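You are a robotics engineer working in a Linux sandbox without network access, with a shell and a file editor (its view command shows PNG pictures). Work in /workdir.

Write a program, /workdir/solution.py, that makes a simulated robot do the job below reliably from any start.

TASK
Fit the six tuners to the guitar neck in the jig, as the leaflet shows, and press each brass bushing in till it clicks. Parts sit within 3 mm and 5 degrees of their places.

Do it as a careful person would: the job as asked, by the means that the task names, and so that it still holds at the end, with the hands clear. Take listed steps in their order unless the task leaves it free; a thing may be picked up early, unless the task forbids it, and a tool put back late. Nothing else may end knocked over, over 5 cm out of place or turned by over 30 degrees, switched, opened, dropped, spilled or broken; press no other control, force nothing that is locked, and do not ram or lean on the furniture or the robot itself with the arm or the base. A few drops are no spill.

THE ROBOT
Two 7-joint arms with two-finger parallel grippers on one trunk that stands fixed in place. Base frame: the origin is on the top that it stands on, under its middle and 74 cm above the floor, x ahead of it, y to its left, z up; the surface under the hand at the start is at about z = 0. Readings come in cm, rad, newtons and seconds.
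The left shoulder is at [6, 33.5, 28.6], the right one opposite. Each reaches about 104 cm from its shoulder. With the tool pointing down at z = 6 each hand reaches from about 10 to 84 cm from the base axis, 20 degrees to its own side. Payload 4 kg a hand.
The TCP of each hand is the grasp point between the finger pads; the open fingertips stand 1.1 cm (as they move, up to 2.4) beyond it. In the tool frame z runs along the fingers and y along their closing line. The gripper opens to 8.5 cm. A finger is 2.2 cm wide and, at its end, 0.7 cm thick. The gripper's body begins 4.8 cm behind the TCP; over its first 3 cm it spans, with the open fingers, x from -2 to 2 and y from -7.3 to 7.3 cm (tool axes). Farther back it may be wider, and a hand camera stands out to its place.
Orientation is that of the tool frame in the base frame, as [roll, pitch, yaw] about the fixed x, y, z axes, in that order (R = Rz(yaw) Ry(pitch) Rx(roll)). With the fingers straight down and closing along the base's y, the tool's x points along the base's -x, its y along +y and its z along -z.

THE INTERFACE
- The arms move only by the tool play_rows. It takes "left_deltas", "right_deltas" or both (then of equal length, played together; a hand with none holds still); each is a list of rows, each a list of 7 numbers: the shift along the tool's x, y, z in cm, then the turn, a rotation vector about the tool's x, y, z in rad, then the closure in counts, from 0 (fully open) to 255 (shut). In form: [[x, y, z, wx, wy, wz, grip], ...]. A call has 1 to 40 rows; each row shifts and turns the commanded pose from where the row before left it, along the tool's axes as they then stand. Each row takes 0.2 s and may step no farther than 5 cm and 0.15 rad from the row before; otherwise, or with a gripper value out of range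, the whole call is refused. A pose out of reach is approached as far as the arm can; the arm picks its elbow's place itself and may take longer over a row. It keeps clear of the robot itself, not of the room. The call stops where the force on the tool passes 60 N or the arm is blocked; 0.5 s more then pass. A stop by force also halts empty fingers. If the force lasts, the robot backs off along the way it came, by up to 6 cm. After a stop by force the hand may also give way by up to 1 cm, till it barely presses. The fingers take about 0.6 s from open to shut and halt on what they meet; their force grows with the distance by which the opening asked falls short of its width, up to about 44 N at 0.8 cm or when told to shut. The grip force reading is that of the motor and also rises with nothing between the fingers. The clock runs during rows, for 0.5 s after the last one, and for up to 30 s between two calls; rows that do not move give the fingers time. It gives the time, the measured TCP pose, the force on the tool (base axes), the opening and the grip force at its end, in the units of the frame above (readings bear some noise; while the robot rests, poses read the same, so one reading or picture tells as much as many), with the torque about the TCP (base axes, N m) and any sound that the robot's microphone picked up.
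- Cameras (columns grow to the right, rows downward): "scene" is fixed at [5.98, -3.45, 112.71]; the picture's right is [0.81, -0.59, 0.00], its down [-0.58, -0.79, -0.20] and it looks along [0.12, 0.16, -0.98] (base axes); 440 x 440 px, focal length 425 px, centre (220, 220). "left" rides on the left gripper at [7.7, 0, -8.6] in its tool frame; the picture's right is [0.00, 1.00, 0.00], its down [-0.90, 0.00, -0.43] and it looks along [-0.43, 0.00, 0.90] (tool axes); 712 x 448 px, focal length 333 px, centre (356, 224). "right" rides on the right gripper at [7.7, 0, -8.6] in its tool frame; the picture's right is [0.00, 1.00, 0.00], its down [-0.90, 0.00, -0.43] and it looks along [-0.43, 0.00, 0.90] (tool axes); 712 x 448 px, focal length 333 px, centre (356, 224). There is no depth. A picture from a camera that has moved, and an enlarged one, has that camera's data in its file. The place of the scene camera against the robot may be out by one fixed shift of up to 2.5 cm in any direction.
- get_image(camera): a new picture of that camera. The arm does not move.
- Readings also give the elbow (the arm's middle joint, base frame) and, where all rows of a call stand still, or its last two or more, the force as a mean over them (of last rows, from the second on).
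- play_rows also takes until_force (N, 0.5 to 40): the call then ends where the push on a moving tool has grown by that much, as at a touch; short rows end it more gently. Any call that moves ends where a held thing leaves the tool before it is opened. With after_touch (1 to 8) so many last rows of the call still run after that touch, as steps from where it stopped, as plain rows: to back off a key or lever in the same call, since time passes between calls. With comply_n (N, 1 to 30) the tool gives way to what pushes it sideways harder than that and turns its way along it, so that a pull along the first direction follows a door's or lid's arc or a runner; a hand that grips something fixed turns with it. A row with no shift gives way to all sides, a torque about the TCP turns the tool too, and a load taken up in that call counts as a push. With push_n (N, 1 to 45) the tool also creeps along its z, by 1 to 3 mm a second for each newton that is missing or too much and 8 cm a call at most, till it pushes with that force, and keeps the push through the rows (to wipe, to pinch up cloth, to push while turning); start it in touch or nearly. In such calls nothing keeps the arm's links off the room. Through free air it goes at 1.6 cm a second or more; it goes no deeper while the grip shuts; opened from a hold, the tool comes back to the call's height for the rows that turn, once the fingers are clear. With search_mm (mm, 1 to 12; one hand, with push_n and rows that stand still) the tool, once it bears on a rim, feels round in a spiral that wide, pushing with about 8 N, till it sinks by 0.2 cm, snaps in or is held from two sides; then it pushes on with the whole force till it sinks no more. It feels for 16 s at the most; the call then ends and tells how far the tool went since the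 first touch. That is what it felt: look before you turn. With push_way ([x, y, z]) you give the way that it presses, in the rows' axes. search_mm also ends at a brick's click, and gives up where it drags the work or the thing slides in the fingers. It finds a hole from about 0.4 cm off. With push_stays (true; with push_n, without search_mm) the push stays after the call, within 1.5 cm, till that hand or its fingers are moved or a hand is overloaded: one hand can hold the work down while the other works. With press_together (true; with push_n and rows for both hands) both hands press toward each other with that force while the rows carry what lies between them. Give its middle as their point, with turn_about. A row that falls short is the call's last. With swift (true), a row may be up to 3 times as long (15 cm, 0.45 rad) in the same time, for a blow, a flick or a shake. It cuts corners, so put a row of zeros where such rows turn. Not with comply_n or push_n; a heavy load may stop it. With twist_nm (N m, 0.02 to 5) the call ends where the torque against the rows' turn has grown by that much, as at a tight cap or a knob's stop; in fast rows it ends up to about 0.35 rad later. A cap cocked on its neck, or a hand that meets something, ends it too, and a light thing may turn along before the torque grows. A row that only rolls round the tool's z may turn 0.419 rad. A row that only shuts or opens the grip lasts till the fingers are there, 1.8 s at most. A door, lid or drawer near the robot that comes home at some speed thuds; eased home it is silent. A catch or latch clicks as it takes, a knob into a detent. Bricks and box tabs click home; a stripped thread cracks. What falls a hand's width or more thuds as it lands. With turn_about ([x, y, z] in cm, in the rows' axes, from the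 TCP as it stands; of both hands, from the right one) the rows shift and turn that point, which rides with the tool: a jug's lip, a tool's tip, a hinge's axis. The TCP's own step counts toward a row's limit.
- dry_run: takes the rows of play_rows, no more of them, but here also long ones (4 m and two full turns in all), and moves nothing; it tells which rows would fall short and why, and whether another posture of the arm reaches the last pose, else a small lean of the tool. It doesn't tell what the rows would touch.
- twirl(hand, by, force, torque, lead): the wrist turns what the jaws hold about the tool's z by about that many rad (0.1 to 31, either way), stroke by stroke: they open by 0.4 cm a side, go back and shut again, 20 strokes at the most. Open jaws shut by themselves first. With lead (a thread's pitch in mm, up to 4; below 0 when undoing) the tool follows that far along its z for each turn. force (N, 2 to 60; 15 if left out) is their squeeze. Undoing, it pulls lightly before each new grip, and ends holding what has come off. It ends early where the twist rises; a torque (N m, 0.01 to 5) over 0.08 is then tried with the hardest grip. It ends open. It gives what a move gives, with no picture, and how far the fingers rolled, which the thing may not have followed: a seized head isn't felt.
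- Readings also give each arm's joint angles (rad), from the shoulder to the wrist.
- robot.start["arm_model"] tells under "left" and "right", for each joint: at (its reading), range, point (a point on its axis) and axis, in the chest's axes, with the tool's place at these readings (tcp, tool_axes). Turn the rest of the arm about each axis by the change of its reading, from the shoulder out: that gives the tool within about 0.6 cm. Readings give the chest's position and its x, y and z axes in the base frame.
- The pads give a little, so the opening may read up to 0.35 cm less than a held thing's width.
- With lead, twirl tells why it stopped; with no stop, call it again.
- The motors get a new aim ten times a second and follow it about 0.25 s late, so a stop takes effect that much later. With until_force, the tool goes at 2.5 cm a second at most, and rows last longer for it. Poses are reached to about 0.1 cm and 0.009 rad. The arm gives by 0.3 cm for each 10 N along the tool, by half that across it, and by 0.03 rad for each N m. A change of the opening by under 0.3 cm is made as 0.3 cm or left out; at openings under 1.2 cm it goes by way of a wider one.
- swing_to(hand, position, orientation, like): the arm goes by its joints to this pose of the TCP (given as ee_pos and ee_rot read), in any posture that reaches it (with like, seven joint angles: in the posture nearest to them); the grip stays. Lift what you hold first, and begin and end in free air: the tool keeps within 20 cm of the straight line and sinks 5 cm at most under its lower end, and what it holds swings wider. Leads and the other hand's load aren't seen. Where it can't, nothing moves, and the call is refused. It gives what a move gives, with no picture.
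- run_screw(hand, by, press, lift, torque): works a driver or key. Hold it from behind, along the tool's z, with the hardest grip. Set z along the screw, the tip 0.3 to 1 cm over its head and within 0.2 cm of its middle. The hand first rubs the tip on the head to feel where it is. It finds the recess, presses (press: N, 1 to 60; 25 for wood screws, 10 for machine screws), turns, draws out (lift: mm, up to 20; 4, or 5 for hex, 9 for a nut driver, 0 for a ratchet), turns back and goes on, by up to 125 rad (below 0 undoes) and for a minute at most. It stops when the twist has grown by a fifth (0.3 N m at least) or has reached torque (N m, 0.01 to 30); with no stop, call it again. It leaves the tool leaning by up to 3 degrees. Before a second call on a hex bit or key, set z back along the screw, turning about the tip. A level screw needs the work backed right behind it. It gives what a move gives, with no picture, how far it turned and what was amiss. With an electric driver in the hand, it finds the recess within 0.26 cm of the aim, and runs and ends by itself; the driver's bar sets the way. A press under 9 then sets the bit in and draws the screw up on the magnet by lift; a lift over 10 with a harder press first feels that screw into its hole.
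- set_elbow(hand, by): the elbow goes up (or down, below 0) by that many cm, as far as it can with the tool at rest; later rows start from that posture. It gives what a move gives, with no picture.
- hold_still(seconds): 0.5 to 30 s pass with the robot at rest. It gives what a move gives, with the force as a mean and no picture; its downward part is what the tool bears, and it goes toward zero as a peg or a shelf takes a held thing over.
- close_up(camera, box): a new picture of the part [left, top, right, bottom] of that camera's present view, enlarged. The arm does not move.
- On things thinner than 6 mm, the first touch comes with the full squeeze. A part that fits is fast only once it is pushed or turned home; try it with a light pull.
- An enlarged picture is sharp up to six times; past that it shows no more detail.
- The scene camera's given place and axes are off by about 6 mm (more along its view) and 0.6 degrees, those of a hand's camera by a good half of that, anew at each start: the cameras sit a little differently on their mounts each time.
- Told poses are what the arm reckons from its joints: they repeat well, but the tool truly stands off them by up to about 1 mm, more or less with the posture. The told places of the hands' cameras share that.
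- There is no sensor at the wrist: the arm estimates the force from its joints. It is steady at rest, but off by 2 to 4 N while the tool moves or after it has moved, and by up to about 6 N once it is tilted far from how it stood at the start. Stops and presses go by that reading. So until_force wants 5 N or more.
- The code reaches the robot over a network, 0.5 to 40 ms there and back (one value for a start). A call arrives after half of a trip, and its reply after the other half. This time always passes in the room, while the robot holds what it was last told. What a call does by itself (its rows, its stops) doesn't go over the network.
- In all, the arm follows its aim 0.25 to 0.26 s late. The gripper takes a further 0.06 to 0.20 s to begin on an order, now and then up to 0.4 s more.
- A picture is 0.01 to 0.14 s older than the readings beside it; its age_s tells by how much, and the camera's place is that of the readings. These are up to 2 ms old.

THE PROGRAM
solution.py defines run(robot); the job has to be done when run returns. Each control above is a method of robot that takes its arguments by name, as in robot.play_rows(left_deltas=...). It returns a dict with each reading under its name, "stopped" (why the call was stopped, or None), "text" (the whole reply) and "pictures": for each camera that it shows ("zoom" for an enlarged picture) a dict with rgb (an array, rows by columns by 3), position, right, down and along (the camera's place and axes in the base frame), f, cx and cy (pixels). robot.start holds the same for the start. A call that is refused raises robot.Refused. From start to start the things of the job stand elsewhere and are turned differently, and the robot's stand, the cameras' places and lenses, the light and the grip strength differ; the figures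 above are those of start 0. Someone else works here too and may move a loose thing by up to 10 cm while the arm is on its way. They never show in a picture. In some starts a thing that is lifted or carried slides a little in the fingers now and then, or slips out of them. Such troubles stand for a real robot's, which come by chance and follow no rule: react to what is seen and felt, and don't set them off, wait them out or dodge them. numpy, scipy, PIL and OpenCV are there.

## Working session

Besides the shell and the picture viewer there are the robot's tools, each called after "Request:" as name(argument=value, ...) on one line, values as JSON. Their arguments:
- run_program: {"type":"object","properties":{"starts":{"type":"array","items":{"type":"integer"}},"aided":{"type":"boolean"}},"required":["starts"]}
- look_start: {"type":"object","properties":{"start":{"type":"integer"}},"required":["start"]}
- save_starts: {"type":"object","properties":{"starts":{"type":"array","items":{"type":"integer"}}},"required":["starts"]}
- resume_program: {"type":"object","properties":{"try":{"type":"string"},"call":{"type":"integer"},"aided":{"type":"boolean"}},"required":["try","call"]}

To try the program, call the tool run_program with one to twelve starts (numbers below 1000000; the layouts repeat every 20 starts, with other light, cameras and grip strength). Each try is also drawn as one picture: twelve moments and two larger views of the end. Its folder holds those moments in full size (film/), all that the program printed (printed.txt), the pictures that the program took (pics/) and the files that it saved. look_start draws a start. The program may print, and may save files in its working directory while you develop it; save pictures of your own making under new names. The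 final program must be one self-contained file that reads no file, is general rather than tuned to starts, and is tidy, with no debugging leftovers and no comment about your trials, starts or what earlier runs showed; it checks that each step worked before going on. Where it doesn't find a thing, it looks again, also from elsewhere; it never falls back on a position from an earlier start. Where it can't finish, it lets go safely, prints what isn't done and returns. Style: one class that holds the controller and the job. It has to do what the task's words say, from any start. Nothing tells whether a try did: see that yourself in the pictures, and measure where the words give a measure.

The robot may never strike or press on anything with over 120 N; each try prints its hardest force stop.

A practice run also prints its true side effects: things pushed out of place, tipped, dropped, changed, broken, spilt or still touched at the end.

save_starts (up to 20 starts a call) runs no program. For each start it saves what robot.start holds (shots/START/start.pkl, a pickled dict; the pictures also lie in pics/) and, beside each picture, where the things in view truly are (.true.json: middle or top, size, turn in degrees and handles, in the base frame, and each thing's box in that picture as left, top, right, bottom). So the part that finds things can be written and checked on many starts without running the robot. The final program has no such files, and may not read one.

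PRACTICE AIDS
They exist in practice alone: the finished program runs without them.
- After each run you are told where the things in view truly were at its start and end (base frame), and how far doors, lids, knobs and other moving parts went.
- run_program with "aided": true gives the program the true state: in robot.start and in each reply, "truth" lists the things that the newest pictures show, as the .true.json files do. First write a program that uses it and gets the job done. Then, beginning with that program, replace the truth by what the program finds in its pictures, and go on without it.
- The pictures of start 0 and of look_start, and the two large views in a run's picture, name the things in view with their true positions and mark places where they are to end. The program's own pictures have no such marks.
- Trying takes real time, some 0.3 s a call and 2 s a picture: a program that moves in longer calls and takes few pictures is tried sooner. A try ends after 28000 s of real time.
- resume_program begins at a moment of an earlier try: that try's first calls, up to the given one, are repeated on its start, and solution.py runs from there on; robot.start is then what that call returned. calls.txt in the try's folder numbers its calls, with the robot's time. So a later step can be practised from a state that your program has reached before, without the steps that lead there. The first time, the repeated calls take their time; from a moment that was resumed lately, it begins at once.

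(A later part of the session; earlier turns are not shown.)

Request:
run_program(starts=[1,2,5,6,8,10,11,12,16], aided=true)

```text
start 1: the program ran to its end; ended at 99 s after 77 calls; force stops 0; side effects: none; picture: runs/021_start1/film.png
truly, at the start (base frame, cm): fretted guitar neck middle [55.4, -12.7, 1.4], turned -45.0 degrees; tuner middle [10.9, 18.9, 1.9], turned -26.0 degrees; tuner middle [18.0, -17.1, 1.9], turned 71.0 degrees; tuner middle [23.3, 6.5, 1.9], turned 145.0 degrees; tuner middle [16.8, 10.7, 1.9], turned 9.0 degrees; tuner middle [26.4, 15.4, 1.9], turned -164.0 degrees; tuner middle [25.1, 24.2, 1.9], turned -162.0 degrees; brass bushing middle [42.8, 9.2, 0.6], turned -118.0 degrees; brass bushing middle [47.4, -14.3, 0.6], turned 108.0 degrees; brass bushing middle [24.4, -18.0, 0.6], turned 64.0 degrees; brass bushing middle [32.5, -30.4, 0.6], turned -78.0 degrees; brass bushing middle [36.6, -39.0, 0.6], turned 171.0 degrees; brass bushing middle [50.0, -39.0, 0.6], turned 38.0 degrees; leaflet middle [65.5, 6.0, 13.3], turned -45.0 degrees; nut blanks carton middle [37.6, 33.4, 4.2], turned -48.0 degrees
truly, at the end (base frame, cm): fretted guitar neck middle [55.4, -12.7, 1.4], turned -45.0 degrees; tuner middle [10.9, 18.9, 1.9], turned -26.0 degrees; tuner middle [18.0, -17.1, 1.9], turned 71.0 degrees; tuner middle [23.3, 6.5, 1.9], turned 145.0 degrees; tuner middle [16.8, 10.7, 1.9], turned 9.0 degrees; tuner middle [26.4, 15.4, 1.9], turned -164.0 degrees; tuner middle [25.1, 24.2, 1.9], turned -162.0 degrees; brass bushing middle [42.8, 9.2, 0.6], turned -118.0 degrees; brass bushing middle [47.4, -14.3, 0.6], turned 108.0 degrees; brass bushing middle [24.4, -18.0, 0.6], turned 64.0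 degrees; brass bushing middle [32.5, -30.4, 0.6], turned -78.0 degrees; brass bushing middle [36.6, -39.0, 0.6], turned 171.0 degrees; brass bushing middle [50.0, -39.0, 0.6], turned 38.0 degrees; fret wire carton middle [24.9, 46.1, 4.2], turned -43.0 degrees
REFUSED left [[ 0.412 -0.23  -0.012  2.018  0.586  1.74  -2.059]
 [-0.6   -0.487 -0.132  2.221  0.419  1.942 -2.193]] it found no way there; nothing moved
REFUSED left [[ 0.412 -0.23  -0.012  2.018  0.586  1.74  -2.059]
 [-0.094 -0.359 -0.072  2.12   0.503  1.841 -2.126]] it found no way there; nothing moved
REFUSED left [[ 0.154 -0.297 -0.044  2.068  0.545  1.789 -2.087]
 [-0.094 -0.359 -0.072  2.12   0.503  1.841 -2.126]] it found no way there; nothing moved
REFUSED left [[-0.822 -0.433 -0.468  2.11   0.468  1.662 -1.777]
 [-0.6   -0.487 -0.132  2.221  0.419  1.942 -2.193]] it found no way there; nothing moved
REFUSED left [[-0.822 -0.433 -0.468  2.11   0.468  1.662 -1.777]
 [-0.711 -0.46  -0.3    2.166  0.444  1.802 -1.985]] it found no way there; nothing moved
REFUSED left [[-0.918 -0.494 -0.389  2.166  0.44   1.745 -1.864]
 [-0.6   -0.487 -0.132  2.221  0.419  1.942 -2.193]] it found no way there; nothing moved
11 parts [29.12 -4.83  0.  ] y135.0 t0.0

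start 2: the program ran to its end; ended at 98 s after 77 calls; force stops 0; side effects: none; picture: runs/021_start2/film.png
truly, at the start (base frame, cm): fretted guitar neck middle [64.0, -20.3, 1.4], turned -42.0 degrees; tuner middle [30.2, 16.6, 1.9], turned -4.0 degrees; tuner middle [16.4, 13.4, 1.9], turned -151.0 degrees; tuner middle [22.0, -8.3, 1.9], turned -19.0 degrees; tuner middle [16.6, 1.8, 1.9], turned 32.0 degrees; tuner middle [17.5, -13.0, 1.9], turned -49.0 degrees; tuner middle [26.1, 22.9, 1.9], turned 9.0 degrees; brass bushing middle [35.0, -34.7, 0.6], turned -133.0 degrees; brass bushing middle [25.7, -33.6, 0.6], turned -33.0 degrees; brass bushing middle [58.5, -23.2, 0.6], turned -24.0 degrees; brass bushing middle [23.4, -19.4, 0.6], turned -148.0 degrees; brass bushing middle [27.1, -25.1, 0.6], turned 72.0 degrees; brass bushing middle [33.4, -29.0, 0.6], turned -180.0 degrees; leaflet middle [65.3, 5.2, 13.3], turned -49.0 degrees
truly, at the end (base frame, cm): fretted guitar neck middle [64.0, -20.3, 1.4], turned -42.0 degrees; tuner middle [30.2, 16.6, 1.9], turned -4.0 degrees; tuner middle [16.4, 13.4, 1.9], turned -151.0 degrees; tuner middle [22.0, -8.3, 1.9], turned -19.0 degrees; tuner middle [16.6, 1.8, 1.9], turned 32.0 degrees; tuner middle [17.5, -13.0, 1.9], turned -49.0 degrees; tuner middle [26.1, 22.9, 1.9], turned 9.0 degrees; brass bushing middle [35.0, -34.7, 0.6], turned -133.0 degrees; brass bushing middle [25.7, -33.6, 0.6], turned -33.0 degrees; brass bushing middle [58.5, -23.2, 0.6], turned -24.0 degrees; brass bushing middle [23.4, -19.4, 0.6], turned -148.0 degrees; brass bushing middle [27.1, -25.1, 0.6], turned 72.0 degrees; brass bushing middle [33.4, -29.0, 0.6], turned -180.0 degrees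; fret wire carton middle [24.9, 46.1, 4.2], turned -43.0 degrees
REFUSED left [[ 0.401 -0.23  -0.016  2.012  0.585  1.737 -2.054]
 [-0.607 -0.487 -0.132  2.215  0.418  1.942 -2.189]] it found no way there; nothing moved
REFUSED left [[ 0.401 -0.23  -0.016  2.012  0.585  1.737 -2.054]
 [-0.103 -0.358 -0.074  2.114  0.501  1.84  -2.122]] it found no way there; nothing moved
REFUSED left [[ 0.155 -0.295 -0.04   2.063  0.545  1.789 -2.091]
 [-0.103 -0.358 -0.074  2.114  0.501  1.84  -2.122]] it found no way there; nothing moved
REFUSED left [[-0.82  -0.435 -0.456  2.103  0.463  1.66  -1.768]
 [-0.607 -0.487 -0.132  2.215  0.418  1.942 -2.189]] it found no way there; nothing moved
REFUSED left [[-0.82  -0.435 -0.456  2.103  0.463  1.66  -1.768]
 [-0.714 -0.461 -0.294  2.159  0.44   1.801 -1.979]] it found no way there; nothing moved
REFUSED left [[-0.915 -0.494 -0.379  2.157  0.436  1.745 -1.85 ]
 [-0.607 -0.487 -0.132  2.215  0.418  1.942 -2.189]] it found no way there; nothing moved
12 parts [29.14 -4.84  0.  ] y135.0 t0.0

start 5: the program ran to its end; ended at 98 s after 77 calls; force stops 0; side effects: none; picture: runs/021_start5/film.png
truly, at the start (base frame, cm): fretted guitar neck middle [56.5, -16.2, 1.4], turned -44.0 degrees; tuner middle [27.2, 21.7, 1.9], turned -33.0 degrees; tuner middle [13.7, 8.7, 1.9], turned 158.0 degrees; tuner middle [45.8, 21.1, 1.9], turned -109.0 degrees; tuner middle [11.3, -16.1, 1.9], turned 8.0 degrees; tuner middle [28.7, 12.8, 1.9], turned 173.0 degrees; tuner middle [21.8, 15.6, 1.9], turned -10.0 degrees; brass bushing middle [14.3, -22.4, 0.6], turned 38.0 degrees; brass bushing middle [29.7, -33.0, 0.6], turned 44.0 degrees; brass bushing middle [25.9, -14.9, 0.6], turned 19.0 degrees; brass bushing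 middle [19.6, -28.4, 0.6], turned 115.0 degrees; brass bushing middle [44.3, -35.3, 1.4], turned -140.0 degrees; brass bushing middle [23.2, -18.2, 0.6], turned 135.0 degrees; leaflet middle [65.9, 0.3, 13.3], turned -48.0 degrees; nut blanks carton middle [37.6, 33.4, 4.2], turned -48.0 degrees
truly, at the end (base frame, cm): fretted guitar neck middle [56.5, -16.2, 1.4], turned -44.0 degrees; tuner middle [27.2, 21.7, 1.9], turned -33.0 degrees; tuner middle [13.7, 8.7, 1.9], turned 158.0 degrees; tuner middle [45.8, 21.1, 1.9], turned -109.0 degrees; tuner middle [11.3, -16.1, 1.9], turned 8.0 degrees; tuner middle [28.7, 12.8, 1.9], turned 173.0 degrees; tuner middle [21.8, 15.6, 1.9], turned -10.0 degrees; brass bushing middle [14.3, -22.4, 0.6], turned 38.0 degrees; brass bushing middle [29.7, -33.0, 0.6], turned 44.0 degrees; brass bushing middle [25.9, -14.9, 0.6], turned 19.0 degrees; brass bushing middle [19.6, -28.4, 0.6], turned 115.0 degrees; brass bushing middle [44.3, -35.3, 1.4], turned -140.0 degrees; brass bushing middle [23.2, -18.2, 0.6], turned 135.0 degrees; fret wire carton middle [24.9, 46.1, 4.2], turned -43.0 degrees; leaflet middle [65.9, 0.3, 13.3], turned -48.0 degrees
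REFUSED left [[ 0.415 -0.23  -0.009  2.018  0.585  1.738 -2.056]
 [-0.601 -0.487 -0.132  2.221  0.418  1.942 -2.192]] it found no way there; nothing moved
REFUSED left [[ 0.415 -0.23  -0.009  2.018  0.585  1.738 -2.056]
 [-0.093 -0.359 -0.07   2.119  0.501  1.84  -2.124]] it found no way there; nothing moved
REFUSED left [[ 0.166 -0.298 -0.035  2.066  0.543  1.789 -2.084]
 [-0.093 -0.359 -0.07   2.119  0.501  1.84  -2.124]] it found no way there; nothing moved
REFUSED left [[-0.808 -0.435 -0.452  2.108  0.464  1.662 -1.773]
 [-0.601 -0.487 -0.132  2.221  0.418  1.942 -2.192]] it found no way there; nothing moved
REFUSED left [[-0.808 -0.435 -0.452  2.108  0.464  1.662 -1.773]
 [-0.704 -0.461 -0.292  2.164  0.441  1.802 -1.982]] it found no way there; nothing moved
REFUSED left [[-0.904 -0.494 -0.377  2.164  0.438  1.747 -1.862]
 [-0.601 -0.487 -0.132  2.221  0.418  1.942 -2.192]] it found no way there; nothing moved
12 parts [29.14 -4.84  0.  ] y135.0 t0.0

start 6: the program ran to its end; ended at 95 s after 76 calls; force stops 0; side effects: none; picture: runs/021_start6/film.png
truly, at the start (base frame, cm): fretted guitar neck middle [58.3, -12.3, 1.4], turned -47.0 degrees; tuner middle [14.9, 21.1, 1.9], turned -141.0 degrees; tuner middle [3.5, -9.1, 1.9], turned 154.0 degrees; tuner middle [13.6, -15.7, 1.9], turned -82.0 degrees; tuner middle [23.0, 11.5, 1.9], turned -105.0 degrees; tuner middle [27.8, 20.0, 1.9], turned -48.0 degrees; tuner middle [11.0, -8.1, 1.9], turned -121.0 degrees; brass bushing middle [48.6, -13.4, 0.6], turned -125.0 degrees; brass bushing middle [27.5, -23.7, 0.6], turned -19.0 degrees; brass bushing middle [43.5, -35.4, 1.4], turned 23.0 degrees; brass bushing middle [31.6, -29.9, 0.6], turned -124.0 degrees; leaflet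 middle [62.2, 8.7, 13.3], turned -48.0 degrees
truly, at the end (base frame, cm): fretted guitar neck middle [58.3, -12.3, 1.4], turned -47.0 degrees; tuner middle [14.9, 21.1, 1.9], turned -141.0 degrees; tuner middle [3.5, -9.1, 1.9], turned 154.0 degrees; tuner middle [13.6, -15.7, 1.9], turned -82.0 degrees; tuner middle [23.0, 11.5, 1.9], turned -105.0 degrees; tuner middle [27.8, 20.0, 1.9], turned -48.0 degrees; tuner middle [11.0, -8.1, 1.9], turned -121.0 degrees; brass bushing middle [48.6, -13.4, 0.6], turned -125.0 degrees; brass bushing middle [16.2, -19.9, 0.6], turned 55.0 degrees; brass bushing middle [43.5, -35.4, 1.4], turned 23.0 degrees; brass bushing middle [31.6, -29.9, 0.6], turned -124.0 degrees; fret wire carton middle [24.9, 46.1, 4.2], turned -43.0 degrees
REFUSED left [[ 0.422 -0.23   0.     2.014  0.585  1.74  -2.061]
 [-0.599 -0.487 -0.131  2.218  0.418  1.942 -2.192]] it found no way there; nothing moved
REFUSED left [[ 0.422 -0.23   0.     2.014  0.585  1.74  -2.061]
 [-0.088 -0.359 -0.066  2.116  0.501  1.841 -2.127]] it found no way there; nothing moved
REFUSED left [[ 0.162 -0.295 -0.037  2.066  0.545  1.789 -2.091]
 [-0.088 -0.359 -0.066  2.116  0.501  1.841 -2.127]] it found no way there; nothing moved
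REFUSED left [[-0.81  -0.433 -0.454  2.107  0.464  1.662 -1.777]
 [-0.599 -0.487 -0.131  2.218  0.418  1.942 -2.192]] it found no way there; nothing moved
REFUSED left [[-0.81  -0.433 -0.454  2.107  0.464  1.662 -1.777]
 [-0.704 -0.46  -0.293  2.163  0.441  1.802 -1.985]] it found no way there; nothing moved
REFUSED left [[-0.902 -0.497 -0.377  2.161  0.438  1.747 -1.861]
 [-0.599 -0.487 -0.131  2.218  0.418  1.942 -2.192]] it found no way there; nothing moved
11 parts [29.17 -4.74  0.  ] y134.9 t0.0

start 8: the program ran to its end; ended at 102 s after 77 calls; force stops 0; side effects: none; picture: runs/021_start8/film.png
truly, at the start (base frame, cm): fretted guitar neck middle [54.0, -10.1, 1.4], turned -45.0 degrees; tuner middle [7.2, -12.0, 1.9], turned 142.0 degrees; tuner middle [16.7, 6.2, 1.9], turned -70.0 degrees; tuner middle [42.6, 15.8, 1.9], turned 92.0 degrees; tuner middle [24.7, 23.0, 1.9], turned -91.0 degrees; tuner middle [23.7, 12.4, 1.9], turned -115.0 degrees; tuner middle [32.8, 0.3, 1.9], turned -147.0 degrees; brass bushing middle [30.2, -31.5, 0.6], turned 101.0 degrees; brass bushing middle [27.3, -28.7, 0.6], turned 177.0 degrees; brass bushing middle [13.7, -5.3, 0.6], turned -178.0 degrees; brass bushing middle [23.2, -24.3, 0.6], turned 9.0 degrees; brass bushing middle [33.2, -45.4, 0.6], turned -101.0 degrees; brass bushing middle [24.3, -34.8, 0.6], turned -19.0 degrees; leaflet middle [68.3, 1.7, 13.3], turned -46.0 degrees; nut blanks carton middle [37.6, 33.4, 4.2], turned -48.0 degrees
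truly, at the end (base frame, cm): fretted guitar neck middle [54.0, -10.1, 1.4], turned -45.0 degrees; tuner middle [7.2, -12.0, 1.9], turned 142.0 degrees; tuner middle [16.7, 6.2, 1.9], turned -70.0 degrees; tuner middle [42.6, 15.8, 1.9], turned 92.0 degrees; tuner middle [24.7, 23.0, 1.9], turned -91.0 degrees; tuner middle [23.7, 12.4, 1.9], turned -115.0 degrees; tuner middle [32.8, 0.3, 1.9], turned -147.0 degrees; brass bushing middle [30.2, -31.5, 0.6], turned 101.0 degrees; brass bushing middle [27.3, -28.7, 0.6], turned 177.0 degrees; brass bushing middle [13.7, -5.3, 0.6], turned -178.0 degrees; brass bushing middle [23.2, -24.3, 0.6], turned 9.0 degrees; brass bushing middle [33.2, -45.4, 0.6], turned -101.0 degrees; brass bushing middle [24.3, -34.8, 0.6], turned -19.0 degrees; fret wire carton middle [24.9, 46.1, 4.2], turned -43.0 degrees
REFUSED left [[ 0.401 -0.225 -0.012  2.009  0.581  1.738 -2.056]
 [-0.608 -0.486 -0.132  2.214  0.417  1.942 -2.191]] it found no way there; nothing moved
REFUSED left [[ 0.401 -0.225 -0.012  2.009  0.581  1.738 -2.056]
 [-0.104 -0.356 -0.072  2.112  0.499  1.84  -2.123]] it found no way there; nothing moved
REFUSED left [[ 0.15  -0.295 -0.045  2.063  0.541  1.789 -2.093]
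 [-0.104 -0.356 -0.072  2.112  0.499  1.84  -2.123]] it found no way there; nothing moved
REFUSED left [[-0.826 -0.424 -0.466  2.1    0.461  1.667 -1.78 ]
 [-0.608 -0.486 -0.132  2.214  0.417  1.942 -2.191]] it found no way there; nothing moved
REFUSED left [[-0.826 -0.424 -0.466  2.1    0.461  1.667 -1.78 ]
 [-0.717 -0.455 -0.299  2.157  0.439  1.805 -1.985]] it found no way there; nothing moved
REFUSED left [[-0.918 -0.49  -0.387  2.157  0.435  1.747 -1.868]
 [-0.608 -0.486 -0.132  2.214  0.417  1.942 -2.191]] it found no way there; nothing moved
12 parts [29.16 -4.74  0.  ] y135.1 t0.0

start 10: the program ran to its end; ended at 93 s after 65 calls; force stops 0; side effects: none; picture: runs/021_start10/film.png
truly, at the start (base frame, cm): fretted guitar neck middle [53.6, -3.8, 1.4], turned -91.0 degrees; tuner middle [36.1, 43.5, 1.9], turned -39.0 degrees; tuner middle [44.8, 38.3, 1.9], turned -148.0 degrees; tuner middle [19.5, 20.6, 1.9], turned -107.0 degrees; tuner middle [27.5, 53.8, 1.9], turned 4.0 degrees; tuner middle [66.9, 31.5, 1.9], turned 56.0 degrees; tuner middle [51.4, 51.0, 1.9], turned 0.0 degrees; brass bushing middle [31.6, -4.6, 0.6], turned -105.0 degrees; brass bushing middle [46.0, 6.3, 0.6], turned -24.0 degrees; leaflet middle [70.1, 5.1, 13.3], turned -87.0 degrees; nut blanks carton middle [70.2, 47.0, 4.2], turned -93.0 degrees; strap pins carton middle [70.2, -38.0, 21.0], turned -98.0 degrees; dots carton middle [70.2, -31.0, 4.2], turned -90.0 degrees
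truly, at the end (base frame, cm): fretted guitar neck middle [53.6, -3.8, 1.4], turned -91.0 degrees; tuner middle [36.1, 43.5, 1.9], turned -39.0 degrees; tuner middle [44.8, 38.3, 1.9], turned -148.0 degrees; tuner middle [19.5, 20.6, 1.9], turned -107.0 degrees; tuner middle [27.5, 53.8, 1.9], turned 4.0 degrees; tuner middle [66.9, 31.5, 1.9], turned 56.0 degrees; tuner middle [51.4, 51.0, 1.9], turned 0.0 degrees; brass bushing middle [31.6, -4.6, 0.6], turned -105.0 degrees; brass bushing middle [46.0, 6.3, 0.6], turned -24.0 degrees
12 parts [37.27 26.    0.  ] y90.0 t0.0

start 11: the program ran to its end; ended at 98 s after 62 calls; force stops 0; side effects: none; picture: runs/021_start11/film.png
truly, at the start (base frame, cm): fretted guitar neck middle [34.1, -26.1, 1.4], turned -90.0 degrees; tuner middle [7.2, 15.6, 1.9], turned 72.0 degrees; tuner middle [12.2, -2.5, 1.9], turned -39.0 degrees; tuner middle [35.7, 13.1, 1.9], turned -101.0 degrees; tuner middle [39.0, 28.2, 1.9], turned 117.0 degrees; tuner middle [18.4, 18.9, 1.9], turned 169.0 degrees; tuner middle [25.4, 16.3, 1.9], turned -49.0 degrees; brass bushing middle [41.5, -18.0, 0.6], turned -34.0 degrees; brass bushing middle [16.3, -42.5, 0.6], turned -97.0 degrees; brass bushing middle [14.3, -6.3, 0.6], turned -157.0 degrees; brass bushing middle [16.4, -19.6, 0.6], turned 10.0 degrees; brass bushing middle [15.4, -24.3, 0.6], turned 29.0 degrees; brass bushing middle [3.6, -16.7, 0.6], turned -51.0 degrees; strap pins carton middle [55.2, -63.0, 21.0], turned -98.0 degrees; dots carton middle [55.2, -56.0, 4.2], turned -90.0 degrees; leaflet middle [55.6, -17.0, 13.3], turned -90.0 degrees
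truly, at the end (base frame, cm): fretted guitar neck middle [34.1, -26.1, 1.4], turned -90.0 degrees; tuner middle [7.2, 15.6, 1.9], turned 72.0 degrees; tuner middle [12.2, -2.5, 1.9], turned -39.0 degrees; tuner middle [35.7, 13.1, 1.9], turned -101.0 degrees; tuner middle [39.0, 28.2, 1.9], turned 117.0 degrees; tuner middle [18.4, 18.9, 1.9], turned 169.0 degrees; tuner middle [25.4, 16.3, 1.9], turned -49.0 degrees; brass bushing middle [41.5, -18.0, 0.6], turned -34.0 degrees; brass bushing middle [16.3, -42.5, 0.6], turned -97.0 degrees; brass bushing middle [14.3, -6.3, 0.6], turned -157.0 degrees; brass bushing middle [16.4, -19.6, 0.6], turned 10.0 degrees; brass bushing middle [15.4, -24.3, 0.6], turned 29.0 degrees; brass bushing middle [3.6, -16.7, 0.6], turned -51.0 degrees
view right 0 the right hand cannot get there
12 parts [22.21  0.95  0.  ] y90.1 t0.0

start 12: the program ran to its end; ended at 97 s after 65 calls; force stops 0; side effects: none; picture: runs/021_start12/film.png
truly, at the start (base frame, cm): fretted guitar neck middle [48.4, -5.0, 1.4], turned -88.0 degrees; tuner middle [36.6, 35.5, 1.9], turned -90.0 degrees; tuner middle [45.3, 38.5, 1.9], turned -90.0 degrees; tuner middle [58.2, 40.9, 1.9], turned 63.0 degrees; tuner middle [46.5, 46.0, 1.9], turned 34.0 degrees; tuner middle [32.5, 46.5, 1.9], turned 76.0 degrees; tuner middle [56.6, 50.7, 1.9], turned -28.0 degrees; brass bushing middle [58.1, 12.9, 0.6], turned 43.0 degrees; brass bushing middle [19.9, 29.1, 0.6], turned -119.0 degrees; brass bushing middle [20.8, -6.1, 0.6], turned 15.0 degrees; brass bushing middle [16.2, 27.2, 0.6], turned 125.0 degrees; brass bushing middle [22.2, 24.3, 0.6], turned 117.0 degrees; brass bushing middle [20.1, -13.5, 0.6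], turned -10.0 degrees; nut blanks carton middle [70.2, 47.0, 4.2], turned -93.0 degrees; leaflet middle [71.2, 7.9, 13.3], turned -90.0 degrees; fret wire carton middle [70.2, 65.0, 4.2], turned -88.0 degrees
truly, at the end (base frame, cm): fretted guitar neck middle [48.4, -5.0, 1.4], turned -88.0 degrees; tuner middle [36.6, 35.5, 1.9], turned -90.0 degrees; tuner middle [45.3, 38.5, 1.9], turned -90.0 degrees; tuner middle [58.2, 40.9, 1.9], turned 63.0 degrees; tuner middle [46.5, 46.0, 1.9], turned 34.0 degrees; tuner middle [32.5, 46.5, 1.9], turned 76.0 degrees; tuner middle [56.6, 50.7, 1.9], turned -28.0 degrees; brass bushing middle [58.1, 12.9, 0.6], turned 43.0 degrees; brass bushing middle [19.9, 29.1, 0.6], turned -119.0 degrees; brass bushing middle [20.8, -6.1, 0.6], turned 15.0 degrees; brass bushing middle [16.2, 27.2, 0.6], turned 125.0 degrees; brass bushing middle [22.2, 24.3, 0.6], turned 117.0 degrees; brass bushing middle [20.1, -13.5, 0.6], turned -10.0 degrees
12 parts [37.25 25.98  0.  ] y89.8 t0.0

start 16: the program ran to its end; ended at 94 s after 65 calls; force stops 0; side effects: none; picture: runs/021_start16/film.png
truly, at the start (base frame, cm): fretted guitar neck middle [52.0, 0.9, 1.4], turned 91.0 degrees; tuner middle [39.3, 42.7, 1.9], turned 117.0 degrees; tuner middle [17.6, 34.4, 1.9], turned 126.0 degrees; tuner middle [20.4, 27.5, 1.9], turned -66.0 degrees; tuner middle [42.6, 48.9, 1.9], turned 175.0 degrees; tuner middle [51.2, 50.9, 1.9], turned 102.0 degrees; tuner middle [53.0, 43.1, 1.9], turned -81.0 degrees; brass bushing middle [28.2, 42.0, 0.6], turned 114.0 degrees; brass bushing middle [20.5, 18.7, 0.6], turned 0.0 degrees; brass bushing middle [21.2, 10.5, 0.6], turned 125.0 degrees; brass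 bushing middle [30.1, 1.0, 0.6], turned -126.0 degrees; brass bushing middle [44.4, 1.2, 0.6], turned 123.0 degrees; brass bushing middle [28.7, -12.9, 0.6], turned 84.0 degrees; nut blanks carton middle [70.2, 47.0, 4.2], turned -93.0 degrees; leaflet middle [69.1, 13.5, 13.3], turned -92.0 degrees; strap pins carton middle [70.2, -38.0, 21.0], turned -98.0 degrees
truly, at the end (base frame, cm): fretted guitar neck middle [52.0, 0.9, 1.4], turned 91.0 degrees; tuner middle [39.3, 42.7, 1.9], turned 117.0 degrees; tuner middle [17.6, 34.4, 1.9], turned 126.0 degrees; tuner middle [20.4, 27.5, 1.9], turned -66.0 degrees; tuner middle [42.6, 48.9, 1.9], turned 175.0 degrees; tuner middle [51.2, 50.9, 1.9], turned 102.0 degrees; tuner middle [53.0, 43.1, 1.9], turned -81.0 degrees; brass bushing middle [28.2, 42.0, 0.6], turned 114.0 degrees; brass bushing middle [20.5, 18.7, 0.6], turned 0.0 degrees; brass bushing middle [21.2, 10.5, 0.6], turned 125.0 degrees; brass bushing middle [30.1, 1.0, 0.6], turned -126.0 degrees; brass bushing middle [44.4, 1.2, 0.6], turned 123.0 degrees; brass bushing middle [28.7, -12.9, 0.6], turned 84.0 degrees
12 parts [37.13 26.03  0.  ] y90.1 t0.0
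```

```bash
cd /workdir; ls dev dev/parts; wc -l dev/parts/*; cat dev/build.sh; nproc; free -g
```

```text
dev:
__pycache__
base.py
build.sh
dbg.py
fit_tuner.py
fitnest.py
kin.py
main.py
off.py
parts
sheet.py
t1.py
t2.py
t3.py
t4.py
vis.py
w_survey.py

dev/parts:
10_head.py
20_shapes.py
25_grips.py
30_vision.py
35_class.py
40_motion.py
50_look.py
60_handle.py
65_neck.py
  234 dev/parts/10_head.py
  142 dev/parts/20_shapes.py
   27 dev/parts/25_grips.py
  211 dev/parts/30_vision.py
   18 dev/parts/35_class.py
  210 dev/parts/40_motion.py
   75 dev/parts/50_look.py
  128 dev/parts/60_handle.py
   60 dev/parts/65_neck.py
 1105 total
#!/bin/bash
cd /workdir; cat dev/parts/*.py > dev/main.py
2
               total        used        free      shared  buff/cache   available
Mem:               3           0           3           0           0           3
Swap:              0           0           0
```

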